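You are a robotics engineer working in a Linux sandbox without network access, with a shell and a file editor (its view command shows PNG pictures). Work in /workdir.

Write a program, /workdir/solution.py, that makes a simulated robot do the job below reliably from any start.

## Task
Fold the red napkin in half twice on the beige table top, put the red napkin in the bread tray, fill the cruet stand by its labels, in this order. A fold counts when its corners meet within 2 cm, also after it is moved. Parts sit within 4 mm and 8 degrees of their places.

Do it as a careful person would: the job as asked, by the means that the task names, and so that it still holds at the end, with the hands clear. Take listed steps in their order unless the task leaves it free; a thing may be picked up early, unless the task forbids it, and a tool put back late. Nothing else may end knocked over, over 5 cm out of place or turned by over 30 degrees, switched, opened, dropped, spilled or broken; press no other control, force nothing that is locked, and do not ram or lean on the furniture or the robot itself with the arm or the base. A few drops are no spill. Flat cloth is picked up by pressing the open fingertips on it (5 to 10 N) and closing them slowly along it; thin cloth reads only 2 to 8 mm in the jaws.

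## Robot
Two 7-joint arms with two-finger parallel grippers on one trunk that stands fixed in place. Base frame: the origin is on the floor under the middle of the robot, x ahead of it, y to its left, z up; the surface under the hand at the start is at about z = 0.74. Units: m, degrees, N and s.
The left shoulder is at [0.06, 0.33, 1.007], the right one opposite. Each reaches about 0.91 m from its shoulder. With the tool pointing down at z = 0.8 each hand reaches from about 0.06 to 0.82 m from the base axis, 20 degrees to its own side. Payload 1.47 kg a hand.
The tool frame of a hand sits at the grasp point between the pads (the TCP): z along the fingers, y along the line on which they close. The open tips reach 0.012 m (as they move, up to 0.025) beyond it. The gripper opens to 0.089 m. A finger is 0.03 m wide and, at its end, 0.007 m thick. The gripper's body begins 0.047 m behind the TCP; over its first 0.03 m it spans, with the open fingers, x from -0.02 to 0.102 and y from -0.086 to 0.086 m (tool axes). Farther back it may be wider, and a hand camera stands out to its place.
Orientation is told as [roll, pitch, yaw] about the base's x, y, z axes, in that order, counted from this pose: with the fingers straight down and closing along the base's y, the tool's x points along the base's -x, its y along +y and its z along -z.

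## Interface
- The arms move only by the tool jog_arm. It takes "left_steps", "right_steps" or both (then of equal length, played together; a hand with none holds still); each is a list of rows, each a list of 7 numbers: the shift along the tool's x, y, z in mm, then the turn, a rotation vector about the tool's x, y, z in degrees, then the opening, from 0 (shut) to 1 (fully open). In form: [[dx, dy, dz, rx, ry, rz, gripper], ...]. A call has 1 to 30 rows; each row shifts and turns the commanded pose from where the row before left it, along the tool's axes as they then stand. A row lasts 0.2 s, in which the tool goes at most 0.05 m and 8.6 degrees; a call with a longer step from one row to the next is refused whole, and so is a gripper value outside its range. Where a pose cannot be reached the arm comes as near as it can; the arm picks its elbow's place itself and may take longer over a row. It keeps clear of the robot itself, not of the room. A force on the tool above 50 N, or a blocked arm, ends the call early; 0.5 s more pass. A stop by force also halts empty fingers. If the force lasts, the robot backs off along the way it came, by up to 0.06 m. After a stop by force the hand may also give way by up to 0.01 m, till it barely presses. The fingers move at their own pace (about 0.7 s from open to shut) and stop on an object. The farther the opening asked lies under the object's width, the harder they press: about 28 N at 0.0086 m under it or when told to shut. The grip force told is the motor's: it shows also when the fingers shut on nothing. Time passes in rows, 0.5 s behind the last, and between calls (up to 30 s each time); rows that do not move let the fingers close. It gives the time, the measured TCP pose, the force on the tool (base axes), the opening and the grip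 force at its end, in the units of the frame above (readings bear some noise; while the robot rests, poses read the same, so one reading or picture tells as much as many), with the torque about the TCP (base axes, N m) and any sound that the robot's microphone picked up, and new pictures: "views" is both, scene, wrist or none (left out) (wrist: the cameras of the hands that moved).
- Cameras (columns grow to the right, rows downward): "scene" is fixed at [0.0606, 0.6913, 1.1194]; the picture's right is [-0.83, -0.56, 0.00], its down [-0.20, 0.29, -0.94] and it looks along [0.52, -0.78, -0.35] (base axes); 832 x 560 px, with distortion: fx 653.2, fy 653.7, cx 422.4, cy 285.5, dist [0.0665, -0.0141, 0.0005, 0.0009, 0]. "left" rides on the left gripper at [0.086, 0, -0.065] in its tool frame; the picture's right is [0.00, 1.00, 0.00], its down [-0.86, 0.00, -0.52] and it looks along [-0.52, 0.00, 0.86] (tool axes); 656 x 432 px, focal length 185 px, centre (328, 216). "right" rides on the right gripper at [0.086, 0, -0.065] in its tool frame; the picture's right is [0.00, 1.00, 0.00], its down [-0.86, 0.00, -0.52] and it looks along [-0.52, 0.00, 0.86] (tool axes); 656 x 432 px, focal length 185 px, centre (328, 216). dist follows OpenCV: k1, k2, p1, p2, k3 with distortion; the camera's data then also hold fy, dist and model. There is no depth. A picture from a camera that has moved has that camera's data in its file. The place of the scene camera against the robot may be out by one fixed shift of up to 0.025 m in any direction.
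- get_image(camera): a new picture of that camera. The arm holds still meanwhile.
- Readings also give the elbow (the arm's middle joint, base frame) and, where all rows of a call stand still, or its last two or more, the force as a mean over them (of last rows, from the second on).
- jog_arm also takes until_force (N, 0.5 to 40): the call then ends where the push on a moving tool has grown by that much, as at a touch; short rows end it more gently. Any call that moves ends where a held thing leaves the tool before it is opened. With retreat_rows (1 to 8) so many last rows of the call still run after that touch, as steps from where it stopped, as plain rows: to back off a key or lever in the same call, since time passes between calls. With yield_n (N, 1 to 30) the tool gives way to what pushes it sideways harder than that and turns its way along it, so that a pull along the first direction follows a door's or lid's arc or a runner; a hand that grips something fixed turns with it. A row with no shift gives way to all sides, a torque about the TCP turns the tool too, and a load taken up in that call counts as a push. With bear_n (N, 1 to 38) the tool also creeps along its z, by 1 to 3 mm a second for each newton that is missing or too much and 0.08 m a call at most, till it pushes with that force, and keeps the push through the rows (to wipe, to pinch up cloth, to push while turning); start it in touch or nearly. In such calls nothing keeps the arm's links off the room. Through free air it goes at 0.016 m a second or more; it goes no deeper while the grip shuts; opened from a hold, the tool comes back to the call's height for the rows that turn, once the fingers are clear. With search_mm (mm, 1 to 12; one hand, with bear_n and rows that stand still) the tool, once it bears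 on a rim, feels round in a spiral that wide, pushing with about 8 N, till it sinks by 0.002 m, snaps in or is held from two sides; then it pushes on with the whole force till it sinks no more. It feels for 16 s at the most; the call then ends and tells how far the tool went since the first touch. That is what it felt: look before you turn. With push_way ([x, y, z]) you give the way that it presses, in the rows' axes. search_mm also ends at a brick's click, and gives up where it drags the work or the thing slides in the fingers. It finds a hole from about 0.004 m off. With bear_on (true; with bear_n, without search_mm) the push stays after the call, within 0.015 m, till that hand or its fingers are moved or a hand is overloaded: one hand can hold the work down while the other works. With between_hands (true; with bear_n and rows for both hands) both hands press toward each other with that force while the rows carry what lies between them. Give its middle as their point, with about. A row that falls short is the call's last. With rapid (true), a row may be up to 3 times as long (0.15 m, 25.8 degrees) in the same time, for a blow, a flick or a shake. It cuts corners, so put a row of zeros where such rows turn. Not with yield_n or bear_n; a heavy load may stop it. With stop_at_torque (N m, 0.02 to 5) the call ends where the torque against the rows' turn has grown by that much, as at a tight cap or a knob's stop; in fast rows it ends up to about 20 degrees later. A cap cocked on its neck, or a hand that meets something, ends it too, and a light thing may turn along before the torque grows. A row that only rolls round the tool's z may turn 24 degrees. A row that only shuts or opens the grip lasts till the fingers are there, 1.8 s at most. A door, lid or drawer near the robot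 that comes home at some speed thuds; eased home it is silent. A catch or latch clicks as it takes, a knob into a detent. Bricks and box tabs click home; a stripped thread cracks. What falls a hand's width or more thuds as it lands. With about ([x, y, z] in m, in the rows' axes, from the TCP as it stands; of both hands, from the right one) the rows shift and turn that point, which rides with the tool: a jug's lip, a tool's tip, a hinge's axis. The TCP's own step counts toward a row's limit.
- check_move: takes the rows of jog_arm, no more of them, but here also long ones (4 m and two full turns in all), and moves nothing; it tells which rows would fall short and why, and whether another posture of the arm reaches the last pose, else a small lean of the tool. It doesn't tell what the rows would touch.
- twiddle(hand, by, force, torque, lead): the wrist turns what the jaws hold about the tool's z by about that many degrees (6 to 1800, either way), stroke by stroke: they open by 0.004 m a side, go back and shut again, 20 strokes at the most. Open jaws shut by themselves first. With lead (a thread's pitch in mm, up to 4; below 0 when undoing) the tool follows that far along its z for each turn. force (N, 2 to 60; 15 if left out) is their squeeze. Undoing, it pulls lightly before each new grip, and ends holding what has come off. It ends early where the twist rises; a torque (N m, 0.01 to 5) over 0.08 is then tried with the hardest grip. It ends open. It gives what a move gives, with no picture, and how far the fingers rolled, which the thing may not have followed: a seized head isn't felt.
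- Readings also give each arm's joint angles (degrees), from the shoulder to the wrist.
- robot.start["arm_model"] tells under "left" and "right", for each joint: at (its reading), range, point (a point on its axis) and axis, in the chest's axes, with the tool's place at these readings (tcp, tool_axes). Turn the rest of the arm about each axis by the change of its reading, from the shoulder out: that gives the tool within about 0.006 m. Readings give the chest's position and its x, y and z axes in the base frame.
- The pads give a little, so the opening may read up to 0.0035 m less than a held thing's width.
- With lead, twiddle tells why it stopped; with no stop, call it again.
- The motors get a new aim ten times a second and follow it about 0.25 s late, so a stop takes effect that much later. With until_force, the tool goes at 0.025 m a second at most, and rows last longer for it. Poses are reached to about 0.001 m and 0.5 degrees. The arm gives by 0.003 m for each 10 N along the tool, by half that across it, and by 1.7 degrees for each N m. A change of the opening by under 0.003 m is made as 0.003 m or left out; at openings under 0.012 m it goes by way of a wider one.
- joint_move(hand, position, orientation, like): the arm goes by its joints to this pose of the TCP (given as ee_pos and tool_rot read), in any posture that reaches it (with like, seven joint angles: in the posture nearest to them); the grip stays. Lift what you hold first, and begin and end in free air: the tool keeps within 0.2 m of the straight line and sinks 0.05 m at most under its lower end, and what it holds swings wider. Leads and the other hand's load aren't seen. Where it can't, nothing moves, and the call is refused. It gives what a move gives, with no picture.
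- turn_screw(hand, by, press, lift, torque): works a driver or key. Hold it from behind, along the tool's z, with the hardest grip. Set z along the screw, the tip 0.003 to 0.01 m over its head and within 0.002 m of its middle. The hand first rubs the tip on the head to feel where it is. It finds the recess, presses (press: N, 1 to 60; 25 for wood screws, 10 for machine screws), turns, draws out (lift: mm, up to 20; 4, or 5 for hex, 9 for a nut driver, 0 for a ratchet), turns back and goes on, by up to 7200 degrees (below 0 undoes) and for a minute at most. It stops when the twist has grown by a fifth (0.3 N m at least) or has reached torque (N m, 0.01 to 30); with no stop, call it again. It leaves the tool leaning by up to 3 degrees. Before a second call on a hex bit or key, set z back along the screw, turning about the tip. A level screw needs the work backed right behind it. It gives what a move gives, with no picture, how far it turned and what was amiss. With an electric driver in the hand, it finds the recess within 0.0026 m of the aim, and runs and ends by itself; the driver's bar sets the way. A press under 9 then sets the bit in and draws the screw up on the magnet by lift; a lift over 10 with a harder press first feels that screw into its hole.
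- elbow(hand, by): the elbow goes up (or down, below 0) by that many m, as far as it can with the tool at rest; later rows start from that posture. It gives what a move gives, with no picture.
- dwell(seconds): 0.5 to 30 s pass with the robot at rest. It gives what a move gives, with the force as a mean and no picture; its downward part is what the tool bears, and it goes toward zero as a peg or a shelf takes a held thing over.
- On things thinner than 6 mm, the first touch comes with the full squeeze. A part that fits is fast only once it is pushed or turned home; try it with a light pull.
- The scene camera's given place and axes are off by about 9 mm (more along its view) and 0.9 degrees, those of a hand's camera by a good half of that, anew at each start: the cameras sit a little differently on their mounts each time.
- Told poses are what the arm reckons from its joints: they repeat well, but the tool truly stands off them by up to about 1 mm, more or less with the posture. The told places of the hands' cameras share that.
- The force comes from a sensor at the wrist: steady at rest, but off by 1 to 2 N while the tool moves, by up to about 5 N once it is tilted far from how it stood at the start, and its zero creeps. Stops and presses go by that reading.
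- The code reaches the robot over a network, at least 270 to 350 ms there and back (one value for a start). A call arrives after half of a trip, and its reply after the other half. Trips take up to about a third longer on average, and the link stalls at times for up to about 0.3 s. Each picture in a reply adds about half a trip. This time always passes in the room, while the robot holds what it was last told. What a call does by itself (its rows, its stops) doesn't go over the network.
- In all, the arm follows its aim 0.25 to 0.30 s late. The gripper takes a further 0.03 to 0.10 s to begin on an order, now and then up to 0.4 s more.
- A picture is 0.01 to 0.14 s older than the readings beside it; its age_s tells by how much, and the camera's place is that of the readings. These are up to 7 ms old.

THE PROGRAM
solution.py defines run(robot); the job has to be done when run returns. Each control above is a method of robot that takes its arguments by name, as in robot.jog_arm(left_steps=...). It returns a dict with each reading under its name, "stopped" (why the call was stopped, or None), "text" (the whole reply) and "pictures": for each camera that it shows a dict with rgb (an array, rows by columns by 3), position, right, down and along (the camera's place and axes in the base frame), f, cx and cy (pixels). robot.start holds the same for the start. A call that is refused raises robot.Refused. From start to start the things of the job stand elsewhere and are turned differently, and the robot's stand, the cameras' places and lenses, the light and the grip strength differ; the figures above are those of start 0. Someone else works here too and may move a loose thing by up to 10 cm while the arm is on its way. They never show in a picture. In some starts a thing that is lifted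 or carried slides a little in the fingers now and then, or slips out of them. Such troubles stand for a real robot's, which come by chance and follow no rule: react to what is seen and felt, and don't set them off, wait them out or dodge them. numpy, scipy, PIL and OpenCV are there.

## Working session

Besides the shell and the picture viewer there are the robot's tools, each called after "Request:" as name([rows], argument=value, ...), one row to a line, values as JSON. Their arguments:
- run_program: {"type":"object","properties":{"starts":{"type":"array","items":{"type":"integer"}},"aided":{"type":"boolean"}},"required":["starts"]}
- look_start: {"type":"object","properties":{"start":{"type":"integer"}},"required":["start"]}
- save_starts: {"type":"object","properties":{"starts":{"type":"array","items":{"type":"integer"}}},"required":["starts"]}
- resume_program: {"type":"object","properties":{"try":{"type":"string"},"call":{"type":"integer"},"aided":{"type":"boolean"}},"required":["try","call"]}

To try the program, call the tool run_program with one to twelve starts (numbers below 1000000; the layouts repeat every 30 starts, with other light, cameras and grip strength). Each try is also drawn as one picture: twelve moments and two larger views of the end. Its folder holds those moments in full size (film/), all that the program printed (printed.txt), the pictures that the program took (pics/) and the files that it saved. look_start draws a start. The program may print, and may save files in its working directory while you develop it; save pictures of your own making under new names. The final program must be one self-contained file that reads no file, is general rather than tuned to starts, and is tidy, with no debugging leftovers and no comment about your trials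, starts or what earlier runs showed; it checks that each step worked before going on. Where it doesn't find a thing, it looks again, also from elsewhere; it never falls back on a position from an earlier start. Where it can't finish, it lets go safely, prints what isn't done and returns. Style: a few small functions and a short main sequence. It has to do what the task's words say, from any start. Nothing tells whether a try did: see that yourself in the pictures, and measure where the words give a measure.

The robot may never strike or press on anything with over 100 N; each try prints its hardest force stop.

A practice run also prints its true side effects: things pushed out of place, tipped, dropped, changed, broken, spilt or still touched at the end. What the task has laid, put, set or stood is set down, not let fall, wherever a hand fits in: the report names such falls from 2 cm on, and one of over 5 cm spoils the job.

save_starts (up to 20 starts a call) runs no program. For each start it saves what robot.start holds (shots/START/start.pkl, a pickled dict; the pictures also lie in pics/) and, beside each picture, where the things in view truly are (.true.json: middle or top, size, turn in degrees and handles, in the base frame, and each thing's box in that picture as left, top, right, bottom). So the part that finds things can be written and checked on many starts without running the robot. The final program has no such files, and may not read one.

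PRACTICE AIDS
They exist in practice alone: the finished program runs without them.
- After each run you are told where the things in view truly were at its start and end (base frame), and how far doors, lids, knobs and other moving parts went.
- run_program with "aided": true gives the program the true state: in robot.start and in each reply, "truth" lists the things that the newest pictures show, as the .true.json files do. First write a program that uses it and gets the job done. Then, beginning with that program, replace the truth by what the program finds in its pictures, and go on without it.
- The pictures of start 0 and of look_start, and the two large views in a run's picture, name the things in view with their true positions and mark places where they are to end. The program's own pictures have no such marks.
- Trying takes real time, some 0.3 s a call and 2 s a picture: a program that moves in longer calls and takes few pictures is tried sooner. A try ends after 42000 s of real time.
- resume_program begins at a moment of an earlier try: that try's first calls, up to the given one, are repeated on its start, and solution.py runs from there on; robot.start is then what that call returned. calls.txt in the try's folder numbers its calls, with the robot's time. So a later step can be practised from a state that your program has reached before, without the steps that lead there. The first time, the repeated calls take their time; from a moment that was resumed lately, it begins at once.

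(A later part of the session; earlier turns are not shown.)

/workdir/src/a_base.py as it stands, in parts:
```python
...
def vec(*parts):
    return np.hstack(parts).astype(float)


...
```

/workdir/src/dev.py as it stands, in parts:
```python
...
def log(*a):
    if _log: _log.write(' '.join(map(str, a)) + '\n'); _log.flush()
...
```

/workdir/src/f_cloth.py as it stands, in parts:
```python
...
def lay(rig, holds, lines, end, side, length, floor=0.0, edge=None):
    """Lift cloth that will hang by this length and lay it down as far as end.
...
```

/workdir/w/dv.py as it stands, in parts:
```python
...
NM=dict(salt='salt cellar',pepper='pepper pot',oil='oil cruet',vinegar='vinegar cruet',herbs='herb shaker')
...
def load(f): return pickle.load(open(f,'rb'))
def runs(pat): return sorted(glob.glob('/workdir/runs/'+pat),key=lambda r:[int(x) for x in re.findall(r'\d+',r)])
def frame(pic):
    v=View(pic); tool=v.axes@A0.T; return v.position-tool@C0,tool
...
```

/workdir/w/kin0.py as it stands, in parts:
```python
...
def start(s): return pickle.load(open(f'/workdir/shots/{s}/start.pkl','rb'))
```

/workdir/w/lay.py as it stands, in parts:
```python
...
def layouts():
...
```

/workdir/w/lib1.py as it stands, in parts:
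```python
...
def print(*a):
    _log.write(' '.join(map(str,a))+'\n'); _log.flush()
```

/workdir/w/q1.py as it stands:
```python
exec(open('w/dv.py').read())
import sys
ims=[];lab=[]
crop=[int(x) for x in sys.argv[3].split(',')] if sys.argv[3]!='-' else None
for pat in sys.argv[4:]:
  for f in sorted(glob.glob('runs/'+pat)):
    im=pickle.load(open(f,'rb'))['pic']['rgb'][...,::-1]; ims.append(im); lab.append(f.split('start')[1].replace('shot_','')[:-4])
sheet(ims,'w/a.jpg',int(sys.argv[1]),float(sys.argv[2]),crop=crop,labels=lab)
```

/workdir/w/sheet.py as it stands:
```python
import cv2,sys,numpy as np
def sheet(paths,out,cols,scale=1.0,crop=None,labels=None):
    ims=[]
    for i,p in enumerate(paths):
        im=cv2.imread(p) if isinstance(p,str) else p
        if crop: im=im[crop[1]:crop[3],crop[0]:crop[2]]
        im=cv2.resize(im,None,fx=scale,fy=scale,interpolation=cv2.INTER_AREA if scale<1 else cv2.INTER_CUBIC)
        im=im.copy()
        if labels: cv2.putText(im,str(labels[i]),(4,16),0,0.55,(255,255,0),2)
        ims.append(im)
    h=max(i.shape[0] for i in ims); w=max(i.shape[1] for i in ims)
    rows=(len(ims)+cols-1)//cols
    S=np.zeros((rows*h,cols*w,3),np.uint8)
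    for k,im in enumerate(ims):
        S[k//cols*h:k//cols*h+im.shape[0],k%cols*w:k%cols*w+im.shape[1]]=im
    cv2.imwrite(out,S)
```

View /workdir/w/a.jpg

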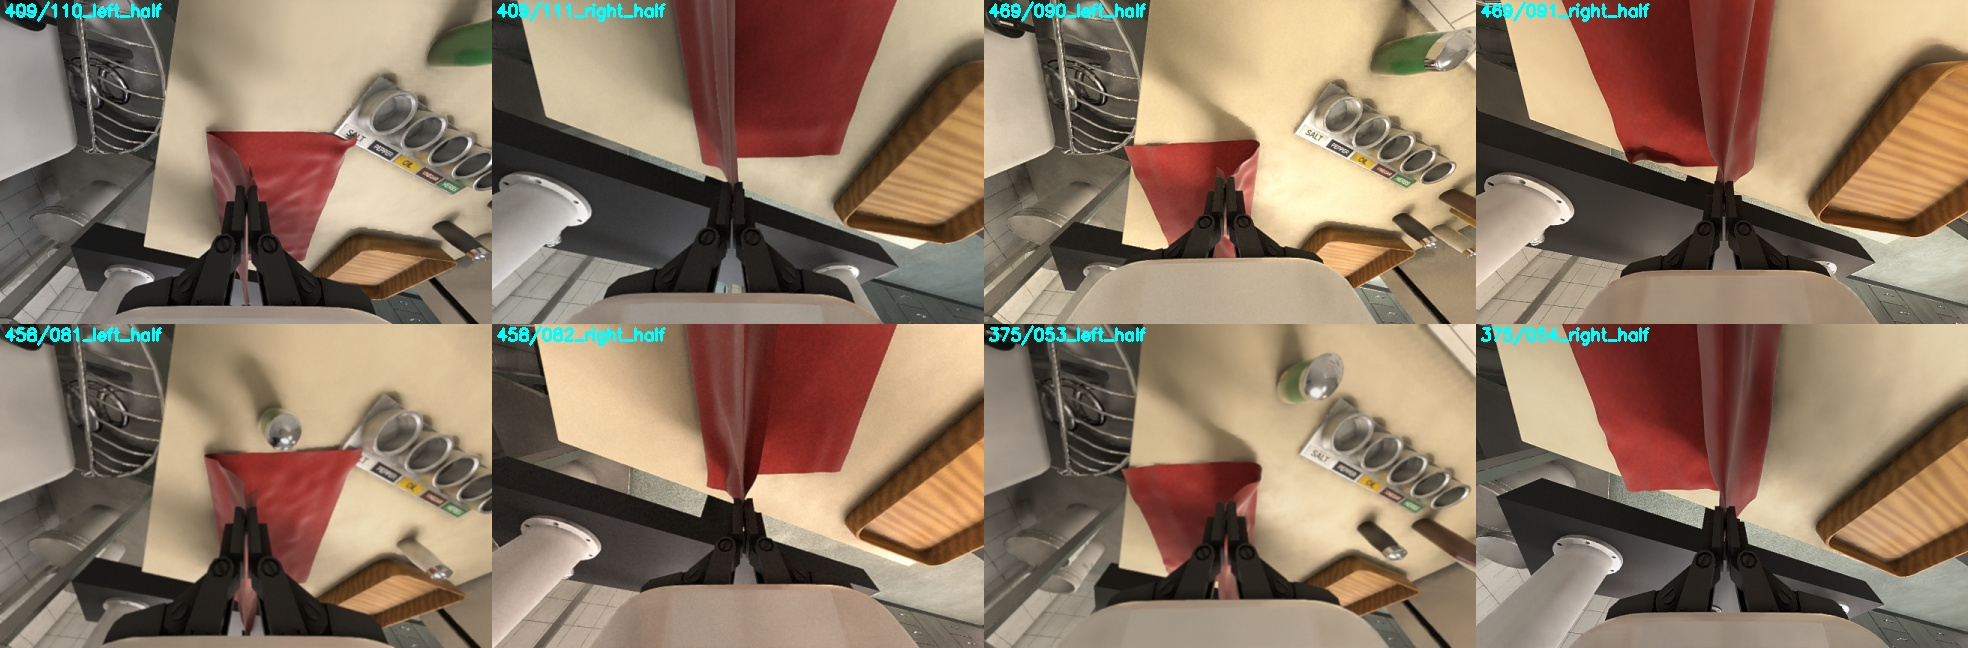

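```bash
cd /workdir; for s in 375 435 439 458; do head -8 runs/028_start$s/log.txt | cut -c1-200; head -7 runs/028_start$s/calls.txt | cut -c1-260; done; python3 - <<'E'
import pickle,glob
import numpy as np
for s in (368,375,379,398,405,409,428,435,439,458,465,469):
    d=pickle.load(open(f'/workdir/runs/028_start{s}/shot_002_left_cal.pkl','rb'))['last']
    print(s,d['right_ee_pos'],d['right_joint angles'],d['right_elbow'])
E
```

```text
  #3 t8.9 STOP stopped (right hand): the arm was blocked; the commanded pose is now the measured one
shift left [ 0.004  0.003 -0.004]
shift right [-0.001 -0.    -0.001]
ROUND 0 call 11 area 0.199 [0.028 0.196 0.14  0.204] [0.008 0.019 0.012 0.017]
  NAP  [[0.4, 0.266, 0.759], [0.472, 0.192, 0.741], [0.584, 0.123, 0.741], [0.462, 0.236, 0.772]] top 0.802 mm [ 55  70 105 132 169 234]
pair False False [  0.44   0.24   0.77 139.43   0.     0.  ] [  0.53   0.08   0.77 -75.52   0.     0.  ]
#14 t36.5 wall410 pinched left [  0.442   0.242   0.784 139.8    -0.088   0.205] q [  3.   6.  10. 145.  -2.  29. 155.] F [0.0, 0.0, -0.1] w 0.0036
#14 t36.5 wall410 pinched right [  0.525   0.075   0.781 -75.7    -0.025   0.097] q [ 41.  41.   0.  90.   0.  49. 117.] F [-0.1, 0.0, 0.0] w 0.002
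1 6.1 s joint_move
2 6.3 s get_image
3 8.9 s joint_move
4 13.9 s joint_move
5 15.4 s joint_move
6 15.7 s get_image
7 19.5 s joint_move
  #3 t8.7 STOP stopped (right hand): the arm was blocked; the commanded pose is now the measured one
shift left [-0.005 -0.001  0.003]
shift right [-0.005 -0.001  0.006]
ROUND 0 call 11 area 0.21 [0.027 0.194 0.15  0.216] [0.009 0.016 0.012 0.012]
  NAP  [[0.4, 0.266, 0.759], [0.472, 0.192, 0.741], [0.584, 0.123, 0.741], [0.462, 0.236, 0.772]] top 0.802 mm [ 55  70 105 132 169 234]
pair False False [  0.44   0.25   0.77 -27.41   0.     0.  ] [  0.53   0.07   0.77 -71.16   0.     0.  ]
#14 t36.8 wall412 pinched left [  0.435   0.251   0.783 -27.3    -0.267   0.138] q [ 14.   5.  -2. 147.   0.  29. -15.] F [0.0, 0.2, 0.1] w 0.0027
#14 t36.8 wall412 pinched right [  0.528   0.073   0.782 -70.9     0.      0.   ] q [ 40.  41.   1.  90.  -1.  49. 112.] F [-0.2, -0.5, -0.1] w 0.0025
1 5.9 s joint_move
2 6.2 s get_image
3 8.7 s joint_move
4 14.1 s joint_move
5 15.6 s joint_move
6 15.9 s get_image
7 19.2 s joint_move
  #3 t8.2 STOP stopped (right hand): the force on the tool passed its limit at 72 N (the readings are fro
shift left [-0.001 -0.    -0.006]
shift right [-0.003 -0.001 -0.   ]
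ROUND 0 call 11 area 0.216 [0.039 0.182 0.145 0.255] [0.02  0.009 0.001 0.003]
  NAP  [[0.42, 0.214, 0.748], [0.493, 0.136, 0.741], [0.626, 0.076, 0.741], [0.465, 0.164, 0.783]] top 0.81 mm [ 58  76 107 146 188 248]
pair False False [  0.44   0.2    0.77 -34.79   0.     0.  ] [ 0.6   0.06  0.77 30.64  0.    0.  ]
#14 t33.9 wall336 pinched left [  0.439   0.197   0.783 -34.9    -0.303   0.09 ] q [ 26.   8.  -7. 143.   2.  30. -17.] F [-0.1, -0.1, 0.0] w 0.0023
#14 t33.9 wall336 pinched right [ 0.597  0.057  0.78  30.9    0.343  0.205] q [ 27.  51.  13.  74. -12.  56.  11.] F [-0.2, -0.3, 0.5] w 0.0021
1 6.0 s joint_move
2 6.3 s get_image
3 8.2 s joint_move
4 10.9 s joint_move
5 12.4 s joint_move
6 12.7 s get_image
7 15.7 s joint_move
  #3 t8.2 STOP stopped (right hand): the arm was blocked (hand on something outside); the commanded pose 
shift left [-0.     0.001  0.007]
shift right [-0.004  0.006 -0.008]
ROUND 0 call 11 area 0.213 [0.02  0.196 0.141 0.221] [0.003 0.015 0.008 0.038]
  NAP  [[0.389, 0.176, 0.745], [0.433, 0.081, 0.74], [0.526, 0.013, 0.741], [0.428, 0.126, 0.794]] top 0.811 mm [ 70  80 105 115 159 213]
pair False False [  0.42   0.15   0.77 -30.86   0.     0.  ] [  0.46  -0.05   0.77 -97.34   0.     0.  ]
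#14 t29.8 wall239 pinched left [  0.421   0.149   0.783 -30.899   0.377   0.241] q [ 26.   8.   1. 143.  -1.  29.  -3.] F [-0.1, -0.4, -0.2] w 0.0024
#14 t29.8 wall239 pinched right [  0.459  -0.046   0.782 -97.5     0.026   0.198] q [ 37.  20.  -2. 124.   1.  35. 132.] F [0.3, 0.3, 0.3] w 0.0019
1 6.0 s joint_move
2 6.3 s get_image
3 8.2 s joint_move
4 11.8 s joint_move
5 13.2 s joint_move
6 13.5 s get_image
7 16.3 s joint_move
368 [0.3874, -0.2529, 1.0557] [73.8, -42.6, -42.5, 127.0, -27.3, 87.5, -139.0] [0.0469, -0.5031, 1.249]
375 [0.547, -0.1756, 0.9798] [-24.0, 10.1, 44.7, 105.8, -7.7, 67.1, -156.9] [0.1561, -0.332, 1.2888]
379 [0.3831, -0.2603, 1.0902] [74.4, -43.3, -40.6, 121.9, -26.6, 93.2, -139.1] [0.047, -0.5049, 1.247]
398 [0.3872, -0.2542, 1.0512] [73.7, -42.9, -42.8, 127.8, -27.7, 87.0, -138.8] [0.046, -0.5041, 1.2481]
405 [0.5128, -0.2174, 0.9902] [10.4, -1.4, 3.5, 114.7, 0.1, 66.7, -166.1] [0.104, -0.3188, 1.301]
409 [0.3839, -0.2583, 1.0681] [73.0, -43.2, -41.3, 125.6, -26.9, 89.6, -139.4] [0.0431, -0.5038, 1.248]
428 [0.3076, -0.6446, 1.0822] [-48.8, -15.1, -2.6, 113.7, -0.7, 81.4, 128.8] [0.041, -0.3121, 1.3039]
435 [0.6147, -0.2116, 0.9815] [-2.3, 19.1, 17.2, 90.8, -5.9, 71.0, -164.1] [0.2041, -0.32, 1.267]
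439 [0.4637, -0.3302, 1.0318] [-56.8, -23.3, 48.1, 120.8, 17.6, 76.0, 164.4] [0.0469, -0.2389, 1.2901]
458 [0.5471, -0.3499, 1.0325] [-103.8, -26.8, 86.4, 102.8, 27.1, 80.2, 157.0] [0.1418, -0.2171, 1.2701]
465 [0.3572, -0.1616, 1.0895] [60.1, -29.2, -22.7, 121.7, -10.9, 85.7, -139.1] [0.0269, -0.4268, 1.286]
469 [0.2923, -0.6562, 1.0407] [-34.7, -16.0, -17.4, 120.5, -4.8, 74.9, 129.7] [0.0239, -0.324, 1.3021]
```

```bash
cd /workdir; python3 - <<'E'
import cv2,numpy as np,glob
ims=[]
for s in (375,439,458):
    fs=sorted(glob.glob(f'runs/028_start{s}/film/*'))[:2]
    ims.append(np.concatenate([cv2.resize(cv2.imread(f),(640,430)) for f in fs],1))
print(sorted(glob.glob('runs/028_start375/film/*')))
cv2.imwrite('w/a.jpg',np.concatenate(ims,0))
E
```

```text
['runs/028_start375/film/00_0s.png', 'runs/028_start375/film/01_14s.png', 'runs/028_start375/film/02_35s.png', 'runs/028_start375/film/03_46s.png', 'runs/028_start375/film/04_60s.png', 'runs/028_start375/film/05_74s.png', 'runs/028_start375/film/06_86s.png', 'runs/028_start375/film/07_114s.png', 'runs/028_start375/film/08_122s.png', 'runs/028_start375/film/09_134s.png', 'runs/028_start375/film/10_164s.png', 'runs/028_start375/film/11_168s.png']
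```

View /workdir/w/a.jpg

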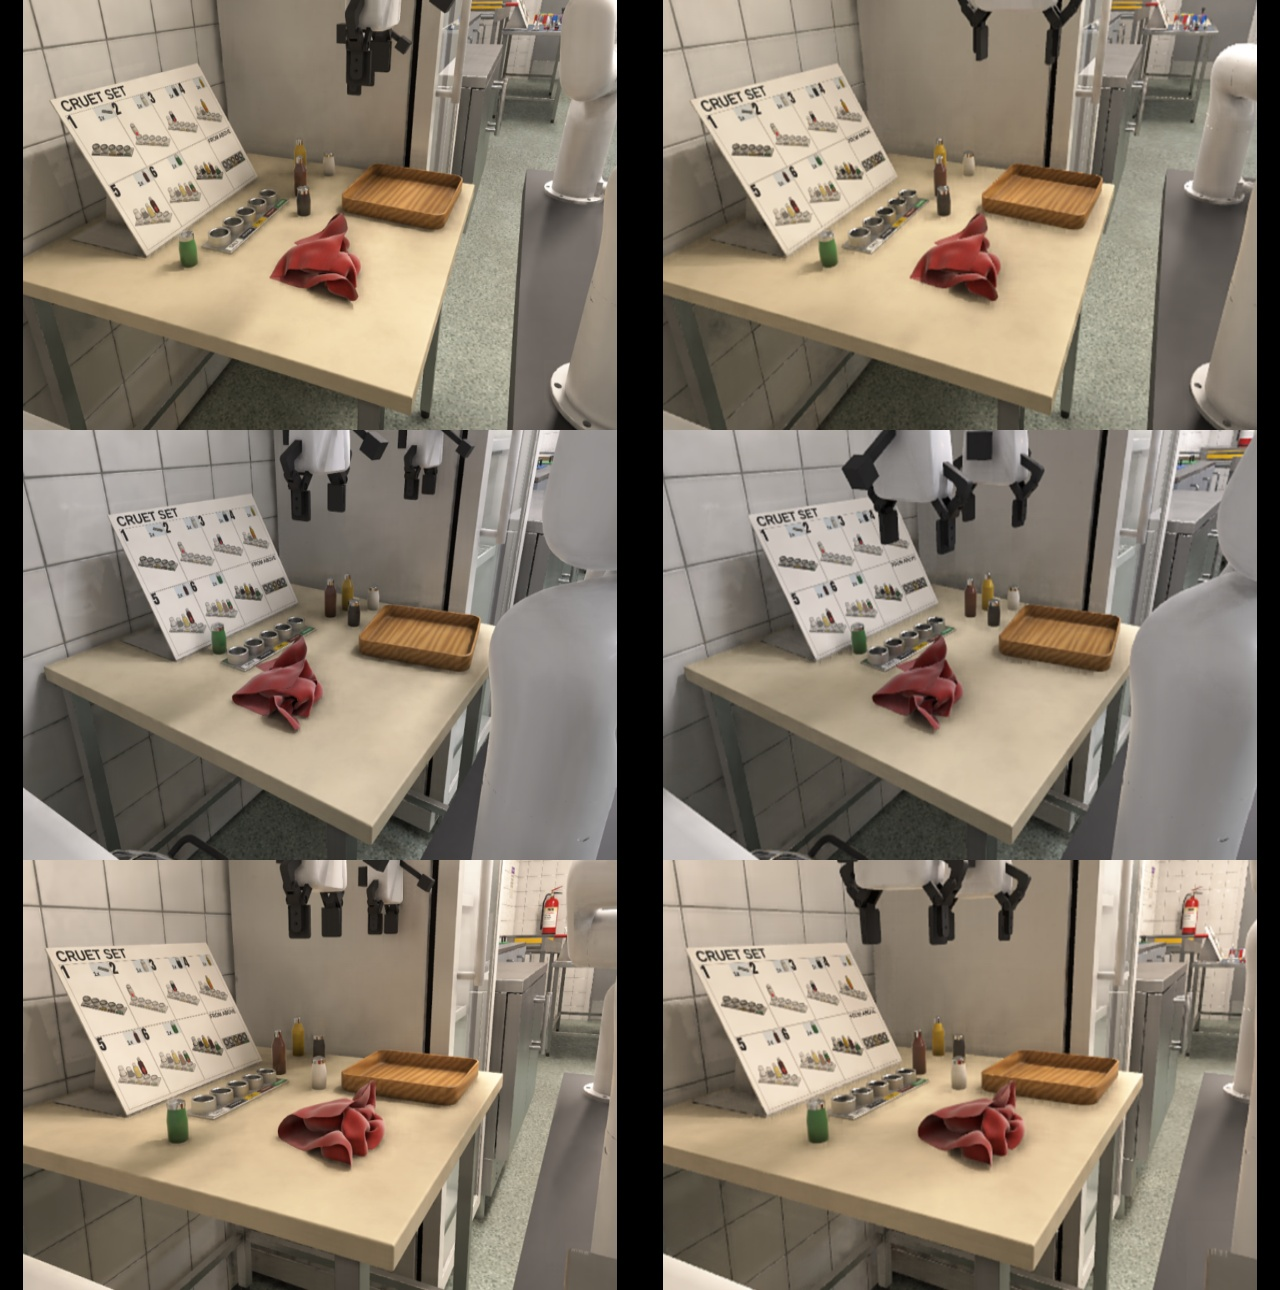

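```bash
cd /workdir; ls shots | tr '\n' ' '; python3 - <<'E'
exec(open('w/dv.py').read())
S={}
for f in glob.glob('shots/*/start.pkl'):
    d=load(f); S[int(f.split('/')[1])]=d
for r in runs('0[12]*'):
    fs=sorted(glob.glob(r+'/shot_002_left_cal.pkl'))
    if fs: S.setdefault(int(r.split('start')[1]),load(fs[0])['last'])
for s in sorted(S): 
    d=S[s]; print(s,vec(d['right_ee_pos']).round(2),vec(d['right_joint angles']).round().astype(int), (vec(d['left_ee_pos']).round(2),vec(d['left_joint angles']).round().astype(int)) if s<30 and 'arm_model' in d else '')
E
cat w/lay.py | head -30; cat w/n5.py
```

```text
0 1 10 11 12 13 14 15 16 17 18 19 2 20 21 22 23 24 25 26 27 28 29 3 30 31 32 4 5 6 60 7 8 9 0 [ 0.4  -0.23  1.03] [  77  -38  -46  128  -27   82 -138] (array([0.44, 0.15, 1.02]), array([  40,  -12,  -13,  121,   -3,   71, -152]))
1 [ 0.43 -0.17  1.05] [  85  -25  -50  118  -20   80 -139] (array([0.42, 0.2 , 1.07]), array([  65,  -25,  -36,  119,  -14,   82, -146]))
2 [ 0.43 -0.18  1.04] [  59  -19  -32  122  -10   75 -149] (array([0.41, 0.22, 1.05]), array([  46,  -24,  -24,  126,  -10,   77, -153]))
3 [ 0.4  -0.24  1.09] [  77  -38  -43  119  -25   91 -139] (array([0.43, 0.16, 1.01]), array([  39,  -13,  -14,  123,   -3,   70, -153]))
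4 [ 0.41 -0.22  1.05] [  78  -36  -46  125  -25   83 -138] (array([0.44, 0.14, 1.02]), array([  40,  -10,  -13,  119,   -2,   70, -151]))
5 [ 0.37 -0.28  1.09] [  58  -41  -32  125  -20   91 -148] (array([0.46, 0.08, 1.04]), array([  29,   -2,    4,  106,    0,   76, -148]))
6 [ 0.39 -0.25  1.06] [  74  -42  -42  126  -27   89 -139] (array([0.45, 0.12, 1.02]), array([  41,   -7,  -12,  116,   -2,   72, -150]))
7 [ 0.39 -0.26  1.05] [  73  -44  -42  128  -28   87 -139] (array([0.43, 0.18, 1.03]), array([  39,  -16,  -15,  123,   -4,   72, -154]))
8 [ 0.37 -0.27  1.07] [  71  -46  -40  127  -28   92 -140] (array([0.45, 0.09, 1.04]), array([  29,   -4,    2,  109,    0,   75, -149]))
9 [ 0.39 -0.25  1.09] [  76  -41  -42  120  -26   92 -139] (array([0.45, 0.12, 1.05]), array([  41,   -8,  -12,  112,   -2,   76, -150]))
10 [ 0.42 -0.2   1.08] [  80  -32  -45  117  -22   87 -140] (array([0.44, 0.15, 1.04]), array([  40,  -12,  -13,  117,   -3,   75, -152]))
11 [ 0.38 -0.27  1.09] [  74  -45  -40  123  -27   94 -139] (array([0.48, 0.12, 1.05]), array([  19,   -3,    7,  107,    0,   76, -154]))
12 [ 0.5  -0.22  0.98] [  79   -9  -62  119   -9   66 -159] (array([0.45, 0.11, 1.02]), array([  32,   -6,   -3,  115,    0,   72, -150]))
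13 [ 0.41 -0.22  1.08] [  66  -30  -37  120  -18   86 -146] (array([0.44, 0.15, 1.05]), array([  54,  -14,  -25,  115,   -6,   77, -150]))
14 [ 0.44 -0.26  1.02] [  36  -20  -22  127   -8   72 -162] (array([0.43, 0.17, 1.05]), array([  43,  -16,  -17,  119,   -5,   76, -153]))
15 [ 0.41 -0.21  1.04] [  79  -35  -47  124  -25   82 -138] (array([0.42, 0.19, 1.04]), array([  39,  -19,  -16,  123,   -5,   75, -154]))
16 [ 0.41 -0.22  1.07] [  64  -29  -36  121  -17   83 -146] (array([0.44, 0.15, 1.02]), array([  40,  -12,  -13,  121,   -3,   71, -152]))
17 [ 0.37 -0.59  1.04] [-50 -15   9 121   2  74 138] (array([0.4 , 0.23, 1.09]), array([  52,  -28,  -27,  120,  -12,   86, -152]))
18 [ 0.41 -0.22  1.09] [  79  -36  -44  118  -24   90 -139] (array([0.45, 0.12, 1.  ]), array([  40,   -7,  -12,  120,   -2,   67, -150]))
19 [ 0.39 -0.25  1.09] [  76  -41  -41  121  -26   92 -139] (array([0.46, 0.08, 0.99]), array([  28,   -1,    4,  115,    0,   66, -148]))
20 [ 0.24 -0.69  1.01] [-72 -15   8 125   2  69 115] (array([0.42, 0.19, 1.04]), array([  39,  -19,  -15,  124,   -5,   74, -154]))
21 [ 0.4  -0.24  1.09] [  77  -39  -42  120  -25   91 -139] (array([0.38, 0.07, 1.08]), array([  40,  -12,   -1,  111,    0,   82, -141]))
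22 [ 0.39 -0.56  1.11] [-49 -15  12 108   3  86 142] (array([0.46, 0.26, 0.99]), array([  33,  -14,  -21,  128,   -6,   66, -165]))
23 [ 0.34 -0.2   1.12] [  66  -38  -26  120  -16   94 -136] (array([0.37, 0.14, 1.11]), array([  61,  -24,  -22,  115,   -9,   87, -139]))
24 [ 0.38 -0.26  1.09] [  74  -43  -40  122  -27   93 -139] (array([0.45, 0.1 , 1.01]), array([  27,   -5,    3,  115,    0,   70, -150]))
25 [ 0.46 -0.29  1.  ] [  63  -25  -50  126  -20   71 -158] (array([0.37, 0.13, 1.08]), array([  61,  -24,  -23,  120,   -9,   82, -138]))
26 [ 0.43 -0.17  1.07] [  84  -25  -49  114  -18   83 -140] (array([0.38, 0.1 , 1.08]), array([  43,  -17,   -6,  116,   -2,   81, -142]))
27 [ 0.34 -0.62  1.  ] [-42 -14  -3 127  -1  67 135] (array([0.42, 0.19, 1.08]), array([  38,  -18,  -14,  115,   -4,   82, -154]))
28 [ 0.38 -0.26  1.07] [  73  -45  -41  126  -28   91 -139] (array([0.45, 0.1 , 1.04]), array([  28,   -5,    3,  111,    0,   74, -150]))
29 [ 0.41 -0.21  1.01] [  80  -33  -49  128  -25   77 -138] (array([0.42, 0.19, 1.04]), array([  75,  -27,  -44,  122,  -19,   79, -142]))
30 [ 0.44 -0.26  0.99] [  84  -39  -60  128  -34   77 -141] 
31 [ 0.43 -0.18  1.03] [  82  -27  -49  122  -20   78 -139] 
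32 [ 0.43 -0.18  1.  ] [  70  -21  -42  127  -15   70 -145] 
38 [ 0.41 -0.28  1.04] [  84  -50  -51  126  -37   91 -136] 
45 [ 0.36 -0.6   1.06] [-52 -16   8 118   2  77 136] 
49 [ 0.39 -0.25  1.09] [  76  -40  -42  120  -26   92 -139] 
60 [ 0.39 -0.26  1.09] [  75  -42  -41  121  -26   93 -139] 
68 [ 0.38 -0.26  1.06] [  73  -44  -42  126  -27   89 -139] 
75 [ 0.36 -0.6   1.01] [-38 -15  -3 125  -1  69 139] 
79 [ 0.49 -0.3   0.99] [  80  -22  -67  120  -21   70 -158] 
98 [ 0.31 -0.65  1.  ] [-33 -15 -17 127  -5  67 132] 
105 [ 0.36 -0.6   1.  ] [-38 -14  -3 127  -1  68 139] 
109 [ 0.37 -0.27  1.08] [  72  -46  -40  125  -28   93 -139] 
128 [ 0.31 -0.64  1.09] [-49 -15  -3 112  -1  83 129] 
135 [ 0.42 -0.2   1.09] [  82  -32  -46  115  -22   88 -139] 
139 [ 0.47 -0.29  1.  ] [  74  -26  -59  124  -24   72 -154] 
158 [ 0.31 -0.64  1.05] [-21 -17 -27 119  -8  77 135] 
165 [ 0.42 -0.2   1.02] [  80  -32  -48  126  -24   78 -138] 
169 [ 0.4  -0.23  1.09] [  78  -38  -43  119  -25   90 -139] 
195 [ 0.36 -0.6   1.08] [-52 -15   8 113   2  82 136] 
248 [ 0.44 -0.32  1.06] [  61  -31  -47  120  -22   83 -158] 
255 [ 0.36 -0.6   1.04] [-52 -15   9 120   2  75 136] 
259 [ 0.38 -0.26  1.09] [  74  -43  -41  122  -27   93 -139] 
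278 [ 0.31 -0.65  1.09] [ -4 -20 -39 112 -13  84 140] 
285 [ 0.36 -0.6   1.03] [-52 -15   8 122   2  73 136] 
289 [ 0.38 -0.26  1.09] [  75  -43  -41  122  -26   93 -139] 
308 [ 0.4  -0.29  1.04] [  84  -54  -50  127  -38   93 -135] 
315 [ 0.55 -0.21  0.99] [  -5    7   19  106   -2   67 -165] 
319 [ 0.37 -0.27  1.08] [  72  -46  -40  126  -28   93 -139] 
338 [ 0.43 -0.24  1.09] [  85  -36  -51  114  -27   91 -140] 
345 [ 0.41 -0.21  1.02] [  80  -33  -48  126  -24   78 -138] 
349 [ 0.29 -0.66  1.07] [-52 -15  -3 116  -1  79 126] 
368 [ 0.39 -0.25  1.06] [  74  -43  -42  127  -27   88 -139] 
375 [ 0.55 -0.18  0.98] [ -24   10   45  106   -8   67 -157] 
379 [ 0.38 -0.26  1.09] [  74  -43  -41  122  -27   93 -139] 
398 [ 0.39 -0.25  1.05] [  74  -43  -43  128  -28   87 -139] 
405 [ 0.51 -0.22  0.99] [  10   -1    4  115    0   67 -166] 
409 [ 0.38 -0.26  1.07] [  73  -43  -41  126  -27   90 -139] 
428 [ 0.31 -0.64  1.08] [-49 -15  -3 114  -1  81 129] 
435 [ 0.61 -0.21  0.98] [  -2   19   17   91   -6   71 -164] 
439 [ 0.46 -0.33  1.03] [-57 -23  48 121  18  76 164] 
458 [ 0.55 -0.35  1.03] [-104  -27   86  103   27   80  157] 
465 [ 0.36 -0.16  1.09] [  60  -29  -23  122  -11   86 -139] 
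469 [ 0.29 -0.66  1.04] [-35 -16 -17 120  -5  75 130] 
import json
def layouts():
    out={}
    for s in range(30):
        th={}
        for f in glob.glob(f'/workdir/shots/{s}/**/*.true.json',recursive=True):
            d=json.load(open(f))
            for t in (d['things'] if isinstance(d,dict) else d): th[t['name']]=t
        if th: out[s]=th
    return out
def scene_of(th):
    T=vec(th['beige table top']['top'][:2]); tr=th.get('bread tray'); st=th['cruet stand']['centre'][:2]
    return Scene(T,vec(st,0)+(.009,0,0),vec(tr['centre'][:2],wrap(tr['yaw'],0,90)),{n:vec(th[NM[n]]['centre'][:2]) for n in NM if NM[n] in th})
# dry run of the cloth steps with a kinematic stand-in
exec(open('w/dv.py').read())
def log(*a): print('   ',*a)
def peek(*a): pass
def nap(*a): pass
STROKE={1:0,2:3,4:4};INSET=.02
def log(*a): pass
exec(open('w/lay.py').read())
class Fake(Rig):
    def __init__(s,st):
        s.arms={h:Arm(st,h) for h in HANDS}; s.opening=dict.fromkeys(HANDS,OPEN); s.p={}; s.scene=None; s.bad=[]; s.robot=s; s.w=.05
    def pose(s,h): return s.p[h].copy()
    def rest(s,h): s.p[h]=vec(.135,-.275,1.3,0,0,0)
    def width(s,h): return s.w
    def move(s,ways,step=.04,**o):
        ways={h:w if isinstance(w,list) else [w] for h,w in ways.items()}
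        for pts in itertools.zip_longest(*ways.values(),fillvalue={}):
            a=dict(s.p)
            if 'opening' in pts[0]: s.w=max(pts[0]['opening'],.004)
            for h,p in zip(ways,pts): s.p[h]=waypoint(vec(s.p[h],0),p)[:6]
            for f in (.5,1):
                P={h:a[h]+f*(s.p[h]-a[h]) for h in HANDS}
                for h in ways:
                    arm=s.arms[h]; q,ok=arm.inverse(P[h][None],0); c=arm.clearance(q,.04,furniture(s.scene.table))[0]
                    if not ok[0] or c<0: s.bad.append((h,P[h].round(2).tolist(),bool(ok[0]),round(float(c),3)))
                (l,r),(rr,_)=(hand_balls(P[h][:3],tool_axes(P[h]),.04) for h in HANDS); g=(norm(l[:,None]-rr)-r[:,None]-r).min()
                if g<.02: s.bad.append(('gap',round(float(g),3),P['left'].round(2).tolist(),P['right'].round(2).tolist()))
class Shape(Napkin):
    def __init__(s,c,a,b,turn):
        k=c+np.array([(-a,-b),(a,-b),(a,b),(-a,b),(-a,-b)])/2@np.array([heading(turn),heading(turn+90)])
        s.outline=np.concatenate([np.linspace(p,q,int(norm(p-q)/.002),endpoint=False) for p,q in zip(k,k[1:])]); s.area=a*b/SIDE**2

exec(open('w/x2.py').read())
Fake.travel=lambda s,h,p:None
def Napkin(*a): return AFTER
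Fake.look=lambda s,h:None
def free_corners(rig,place,way):
    u=unit(rig.p['left'][:2]-rig.p['right'][:2]); h=norm(rig.p['left'][:2]-rig.p['right'][:2])/2+.012
    return np.array([place+.095*way+h*u,place+.095*way-h*u])
def scenes():
    seen=set()
    for f in sorted(glob.glob('runs/00[1-7]_*/shot_*survey.pkl')): pass
    for s,th in layouts().items():
        try: sc=scene_of(th); sc.cruets={}; yield s,sc
        except Exception: pass
if __name__=='__main__':
  st=load('shots/0/start.pkl')
  for s,sc in scenes():
    if s not in (8,15,19): continue
    for side in (1,-1):
        T=sc.table; rig=Fake(st); rig.scene=sc
        def home(): rig.p={h:vec(T+SPREAD_AT+(0,.1*a.sign),1.03,90*a.sign,0,0) for h,a in rig.arms.items()}
        def rep(t):
            if rig.bad: print(s,T,side,t,len(rig.bad),rig.bad[0])
            rig.bad=[]
        try:
            sq=Shape(T+SPREAD_AT,.318,.318,0); ends=sq.corners()[[1,2] if side>0 else [3,0]]
            for i in range(4): home(); stroke_corner(rig,sc,sq,i); rep('corner%d'%i)
            sq.shortfalls()
            home(); hem=fold(rig,sc,ends,1,FOLD_LINE); rep('F1')
            half=Shape(T+FOLD_AT,.32,.155,FOLD_LINE)
            for k in (1,2,3): home(); direct(rig,sc,half,hem,k); rep('X%d'%k)
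        except Exception as e: print(s,T,side,'EXC',repr(e)[:90])
```

```bash
cd /workdir; python3 - <<'E'
exec(open('w/dv.py').read())
for run in runs('007*'):
    out=[]
    for f in sorted(glob.glob(run+'/shot_*-*.pkl')):
        n,tag=f.split('_')[-1][:-4].split('-')
        if tag in ('over','low'): continue
        d=load(f); t=d['truth'][NM[n]]; tcp,tool=frame(d['pic']); h=f.split('/')[-1].split('_')[2]
        c=(vec(t['centre'])-tcp)@tool*1000
        if tag=='grip': c0=c; out.append(f'\n   {n[:4]} {h[0]}')
        elif tag=='done': pass
        else: out.append(f"{tag}{(c-c0).round().astype(int)}t{t['tilt']:.0f}w{d['last'][h+'_grip_width']*1000:.0f}".replace(' ',',').replace('[,','[').replace(',,',','))
    print(run[-7:],' '.join(out).replace('\n   ','|')); print('     ',[l.strip()[:60] for l in open(run+'/log.txt') if l.startswith(('LOST','MOVED','NO PLAN')) or 'SOUND' in l])
E
python3 - <<'E'
exec(open('/workdir/w/dv.py').read()); exec(open('/workdir/w/lay.py').read())
for s,th in layouts().items():
    T=vec(th['beige table top']['top'][:2])
    print(s,T,'tray',(vec(th['bread tray']['centre'][:2])-T).round(2) if 'bread tray' in th else None,'nap',(vec(th['red napkin']['centre'][:2])-T).round(2),' '.join(n[0]+str(((vec(th[NM[n]]['centre'][:2])-T)*100).round().astype(int)) for n in NM if NM[n] in th))
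E
```

```text
_start0 |salt r held[0,-1,0]t0w32 above[0,-1,0]t0w32 hover[0,-1,0]t0w32 |pepp l held[-1,1,4]t1w31 above[0,1,4]t0w31 hover[-1,1,4]t0w31 |oil r held[0,-1,0]t0w32 above[-1,1,0]t0w32 hover[-1,0,0]t0w32 |vine r held[0,0,1]t0w32 above[0,1,1]t0w32 hover[1,1,1]t0w32 |herb r held[0,0,0]t0w32 above[-1,1,0]t0w32 hover[-2,1,4]t1w32
      []
_start1 |salt l held[0,0,0]t0w31 above[-111,,94,152]t94w0 |pepp l held[0,0,0]t0w32 above[-116,,67,110]t90w0 |oil r held[0,0,1]t0w32 above[0,0,1]t0w32 hover[0,0,1]t0w32 |vine l held[0,0,0]t0w32 above[2,1,0]t1w32 hover[1,1,0]t0w32 |herb l held[0,1,0]t0w32 above[1,0,0]t0w32 hover[0,1,0]t1w32
      ["#28 SOUND ['heard: thud']", 'LOST', 'MOVED LATE [ 0.605 -0.167  0.74 ] [ 0.576 -0.08 ]', "#47 SOUND ['heard: thud']", 'LOST']
_start5 |salt r held[0,0,0]t0w32 above[0,0,0]t1w32 hover[0,0,0]t1w32 |pepp r held[0,0,1]t1w32 above[-3,-1,5]t2w32 hover[-3,0,5]t2w32 |oil r held[-1,0,2]t0w32 above[-1,-1,3]t0w32 hover[-1,0,2]t0w32 |vine r held[0,0,0]t0w32 above[0,0,0]t0w32 hover[-1,-1,1]t1w32 |herb r held[-1,0,0]t0w32 above[0,0,0]t0w32 hover[0,0,-1]t0w32
      ['MOVED LATE [ 0.645 -0.359  0.74 ] [ 0.742 -0.349]']
start10 |salt r held[0,0,0]t0w32 above[1,1,0]t0w32 hover[0,1,0]t0w32 |pepp r held[0,0,0]t0w32
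      []
start12 |salt l held[1,1,-1]t0w31 above[0,0,4]t1w30 hover[1,0,7]t2w29 |pepp l held[0,1,0]t0w31 above[0,0,0]t0w31 hover[0,0,0]t0w31 |oil r held[0,-1,0]t0w32 above[0,0,0]t0w32 hover[0,0,0]t1w32 |vine r held[-1,0,0]t0w32 above[0,0,0]t1w32 hover[0,1,0]t1w32 |herb r held[0,0,0]t0w32 above[0,0,0]t0w32 hover[0,0,0]t0w32
      []
start17 |salt l held[0,0,1]t0w32 above[0,0,1]t0w32 hover[1,-1,0]t0w32 |pepp l held[1,0,1]t0w32 above[0,1,-1]t0w32 hover[0,1,0]t0w32 |oil l held[0,0,1]t0w32 above[-1,1,0]t0w32 hover[-1,1,0]t0w32 |vine r held[0,0,1]t0w32 above[-1,-1,0]t0w32 hover[0,0,0]t0w32 |herb l held[0,0,0]t0w32 above[1,0,0]t0w32 hover[0,0,0]t0w32
      []
start19 |salt r held[0,0,0]t0w32 above[0,2,0]t0w32 hover[0,2,0]t0w32 |pepp l held[-1,0,-1]t0w32 above[0,-1,0]t0w32 hover[0,-1,-1]t0w32 |oil r held[-1,1,0]t0w32 above[-2,1,0]t1w32 hover[-1,1,-1]t0w32 |vine r held[0,1,1]t0w32 above[1,-1,1]t0w32 hover[1,0,1]t0w32 |herb r held[0,-1,0]t0w32 above[-2,0,0]t0w32 hover[-1,0,-1]t1w32
      []
start20 |pepp l held[1,0,1]t0w32 above[0,0,0]t0w32 hover[1,0,0]t0w32 |oil l held[-1,0,0]t0w32 above[-1,0,0]t0w32 hover[0,0,0]t0w32 |vine l held[0,0,1]t0w32 above[-1,-1,0]t0w32 hover[0,-1,0]t0w32 |herb l held[-1,0,0]t0w32 above[0,-2,0]t0w32 hover[0,-2,0]t0w32
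      []
start22 |salt l held[1,0,0]t0w32 above[0,-1,1]t0w32 hover[0,0,2]t1w32 |pepp l held[0,0,0]t0w32 above[2,0,0]t0w32 hover[1,0,0]t0w32 |oil l held[0,0,1]t0w32 above[2,1,2]t0w32 hover[2,1,1]t0w32 |vine l held[0,0,0]t0w32 above[1,0,1]t0w32 hover[0,0,1]t0w32 |herb l held[0,1,0]t0w32 above[1,1,1]t0w32 hover[1,0,1]t0w32
      []
start25 |salt r held[0,0,0]t0w32 above[1,-1,0]t0w32 hover[0,0,1]t1w32 |pepp l held[0,0,0]t0w32 above[0,1,0]t0w32 hover[1,1,0]t0w32 |oil r held[0,0,1]t0w32 above[0,0,1]t0w32 hover[0,-1,1]t0w32 |vine l held[-1,1,0]t0w32 above[0,0,0]t0w32 hover[-1,0,0]t0w32 |herb r held[0,0,0]t0w32 above[1,-2,0]t0w32 hover[0,-2,0]t0w32
      ['MOVED LATE [ 0.633 -0.182  0.74 ] [ 0.56  -0.201]']
start26 |salt r held[0,-1,0]t0w32 above[-1,1,-1]t0w32 hover[-1,0,-1]t1w32 |pepp l held[0,1,0]t0w32 above[2,2,1]t0w32 hover[3,3,1]t0w32 |oil r held[0,1,0]t0w32 above[-2,0,0]t1w32 hover[-2,0,0]t1w32 |vine r held[0,0,1]t0w32 above[-1,-1,1]t0w32 hover[-1,0,0]t0w32 |herb r held[0,0,0]t0w32 above[-1,0,0]t1w32 hover[-1,0,0]t1w32
      []
start27 |salt l held[0,-1,1]t7w31 above[-1,-1,1]t8w31 hover[1,-1,3]t7w30 |pepp r held[0,-1,0]t0w32 above[0,0,0]t0w32 hover[0,0,0]t0w32 |oil l held[0,0,1]t0w32 above[1,0,1]t0w32 hover[1,0,1]t0w32 |vine r held[-1,0,1]t0w32 above[-1,1,0]t0w32 hover[-1,0,1]t0w32 |herb r held[-23,,0,93]t0w0 |herb r held[0,1,0]t0w32 above[0,0,0]t1w32 hover[0,0,-1]t1w32
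      ['LOST']
0 [ 0.66 -0.05] tray [-0.23 -0.2 ] nap [-0.18  0.18] s[ 18 -28] p[-18  -2] o[  2 -20] v[  7 -16] h[ 7 22]
1 [0.66 0.  ] tray [-0.22 -0.19] nap [-0.15  0.17] s[-5  0] p[ -6 -17] o[  7 -16] v[-4 -9] h[ 9 20]
2 [0.61 0.05] tray [-0.21 -0.14] nap [-0.12  0.07] s[  0 -30] p[  0 -14] o[  7 -22] v[ 12 -16] h[ 9 23]
3 [ 0.66 -0.05] tray [-0.2  -0.21] nap [-0.19  0.14] s[-10  -4] p[  6 -30] o[  1 -21] v[  3 -14] h[-5 20]
4 [0.66 0.  ] tray [-0.24 -0.2 ] nap [-0.12  0.12] s[  2 -22] p[ 13 -12] o[  1 -28] v[ -2 -14] h[-4 28]
5 [ 0.71 -0.05] tray [-0.19 -0.15] nap [-0.17  0.1 ] s[ -6 -31] p[ -2 -21] o[  5 -22] v[  1 -14] h[-4  1]
6 [ 0.66 -0.05] tray [-0.22 -0.18] nap [-0.18  0.13] s[ -4 -27] p[  2 -18] o[  8 -14] v[-3 -1] h[-11  28]
7 [ 0.66 -0.05] tray [-0.21 -0.2 ] nap [-0.14  0.15] s[-4  3] p[-4 -8] o[  5 -22] v[ 12 -17] h[ 9 25]
8 [ 0.66 -0.05] tray [-0.22 -0.2 ] nap [-0.21  0.12] s[-6 -9] p[  5 -30] o[ 12 -32] v[  7 -15] h[ 2 24]
9 [0.66 0.  ] tray [-0.22 -0.2 ] nap [-0.18  0.07] s[  2 -16] p[  8 -28] o[ -2 -26] v[-12  -3] h[-4 19]
10 [0.66 0.  ] tray [-0.24 -0.2 ] nap [-0.18  0.08] s[  8 -17] p[  5 -26] o[ -4 -28] v[  1 -13] h[-2 32]
11 [ 0.61 -0.05] tray [-0.17 -0.2 ] nap [-0.18  0.12] s[  6 -31] p[ 10 -24] o[  2 -21] v[  4 -15] h[-4 10]
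12 [ 0.71 -0.05] tray [-0.2  -0.22] nap [-0.11  0.17] s[-3 -4] p[-3  7] o[  3 -17] v[ -4 -15] h[ 5 22]
13 [0.56 0.  ] tray [-0.14 -0.21] nap [-0.11  0.17] s[-5 -4] p[ 10 -13] o[  4 -28] v[  4 -16] h[-3 28]
14 [0.56 0.  ] tray [-0.18 -0.21] nap [-0.17  0.08] s[ 10 -31] p[-6 -4] o[  2 -14] v[  9 -18] h[ 1 25]
15 [0.66 0.05] tray [-0.23 -0.2 ] nap [-0.17  0.13] s[ -1 -29] p[-4 -5] o[  6 -26] v[  1 -14] h[ 7 21]
16 [0.56 0.  ] tray [-0.23 -0.18] nap [-0.09  0.06] s[ -4 -23] p[ -4 -15] o[  5 -27] v[  6 -20] h[-7 30]
17 [0.71 0.05] tray None nap [-0.16  0.14] s[-3  0] p[-3 -6] o[ -5 -31] v[  0 -16] h[-1 21]
18 [ 0.61 -0.05] tray [-0.2  -0.19] nap [-0.2   0.15] s[  5 -24] p[ 2 21] o[  2 -32] v[  5 -15] h[-10  26]
19 [ 0.61 -0.05] tray [-0.22 -0.17] nap [-0.1   0.17] s[ -3 -30] p[ -4 -18] o[  3 -26] v[  4 -20] h[13 12]
20 [0.56 0.  ] tray None nap [-0.18  0.12] s[  7 -18] p[ -5 -22] o[  4 -29] v[-4 -2] h[10 29]
21 [0.66 0.  ] tray [-0.23 -0.16] nap [-0.14  0.18] s[ 14 -28] p[  8 -21] o[ -1 -23] v[ -1 -16] h[-6  0]
22 [0.71 0.1 ] tray [-0.24 -0.13] nap [-0.12  0.17] s[  1 -25] p[-7 -2] o[ -7 -20] v[ -4 -12] h[-3 26]
23 [0.61 0.  ] tray [-0.22 -0.18] nap [-0.12  0.11] s[  0 -20] p[  0 -28] o[  8 -16] v[-6 -1] h[ 8 22]
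24 [ 0.71 -0.05] tray [-0.23 -0.21] nap [-0.16  0.13] s[-4 -7] p[-4  2] o[ -3 -29] v[ -4 -20] h[ 2 22]
25 [ 0.61 -0.05] tray [-0.23 -0.18] nap [-0.18  0.15] s[  2 -13] p[-3  8] o[  9 -20] v[-6 -5] h[12 -5]
26 [0.66 0.  ] tray [-0.24 -0.18] nap [-0.19  0.14] s[  8 -13] p[13 -3] o[  5 -29] v[ -2 -12] h[-2 12]Traceback (most recent call last):
  File "<stdin>", line 3, in <module>
KeyError: 'beige table top'
```

```bash
cd /workdir; cat w/v2.py | head -40; python3 w/q1.py 3 1 - '007_start25/shot_*_survey.pkl' '007_start25/shot_*_first.pkl' '028_start375/shot_002_left_cal.pkl' '007_start25/shot_*pepper-low.pkl' '007_start25/shot_*vinegar-hover.pkl' '007_start25/shot_*herbs-low.pkl' '007_start25/shot_*herbs-done.pkl'
```

```text
exec(open('w/dv.py').read())
ES={'above':[],'hover':[]};EC={'over':[],'low':[]}
for run in runs('007*'):
    for n,k in NM.items():
        for tag in ES:
            for v in views(run,f'*{n}-{tag}'):
                t=v.truth['cruet stand']; g=vec(t['centre'][:2],t['yaw']+90); g[:2]+=.009*heading(g[2]); i=list(NM).index(n)
                b,s=find_stand([v],g+(.002,-.001,.5),(.012,.012,3)); e=(slots(b)[i]-slots(g)[i])[:2]*1000; ES[tag].append([*e,s])
                if norm(e)>3.5 or s<.4: print(v.name,e.round(1),round(s,2),(b-g)[2].round(1))
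        for tag in EC:
            for v in views(run,f'*{n}-{tag}'):
                t=v.truth[k]; g=vec(t['centre'][:2])
                b,s=search(upright_score([v],CRUETS[n]),g+.001,(.03,.03),vec(.002,.002)); e=(b-g)*1000; EC[tag].append([*e,s,e@unit(v.tool[:2,0]),e@v.tool[:2,1]])
                if norm(e)>3 or s<.35: print(v.name,e.round(1),round(s,2))
for D in(ES,EC):
    for k,v in D.items(): print(k,len(v),np.median(v,0),np.std(np.clip(v,-5,5),0))
```

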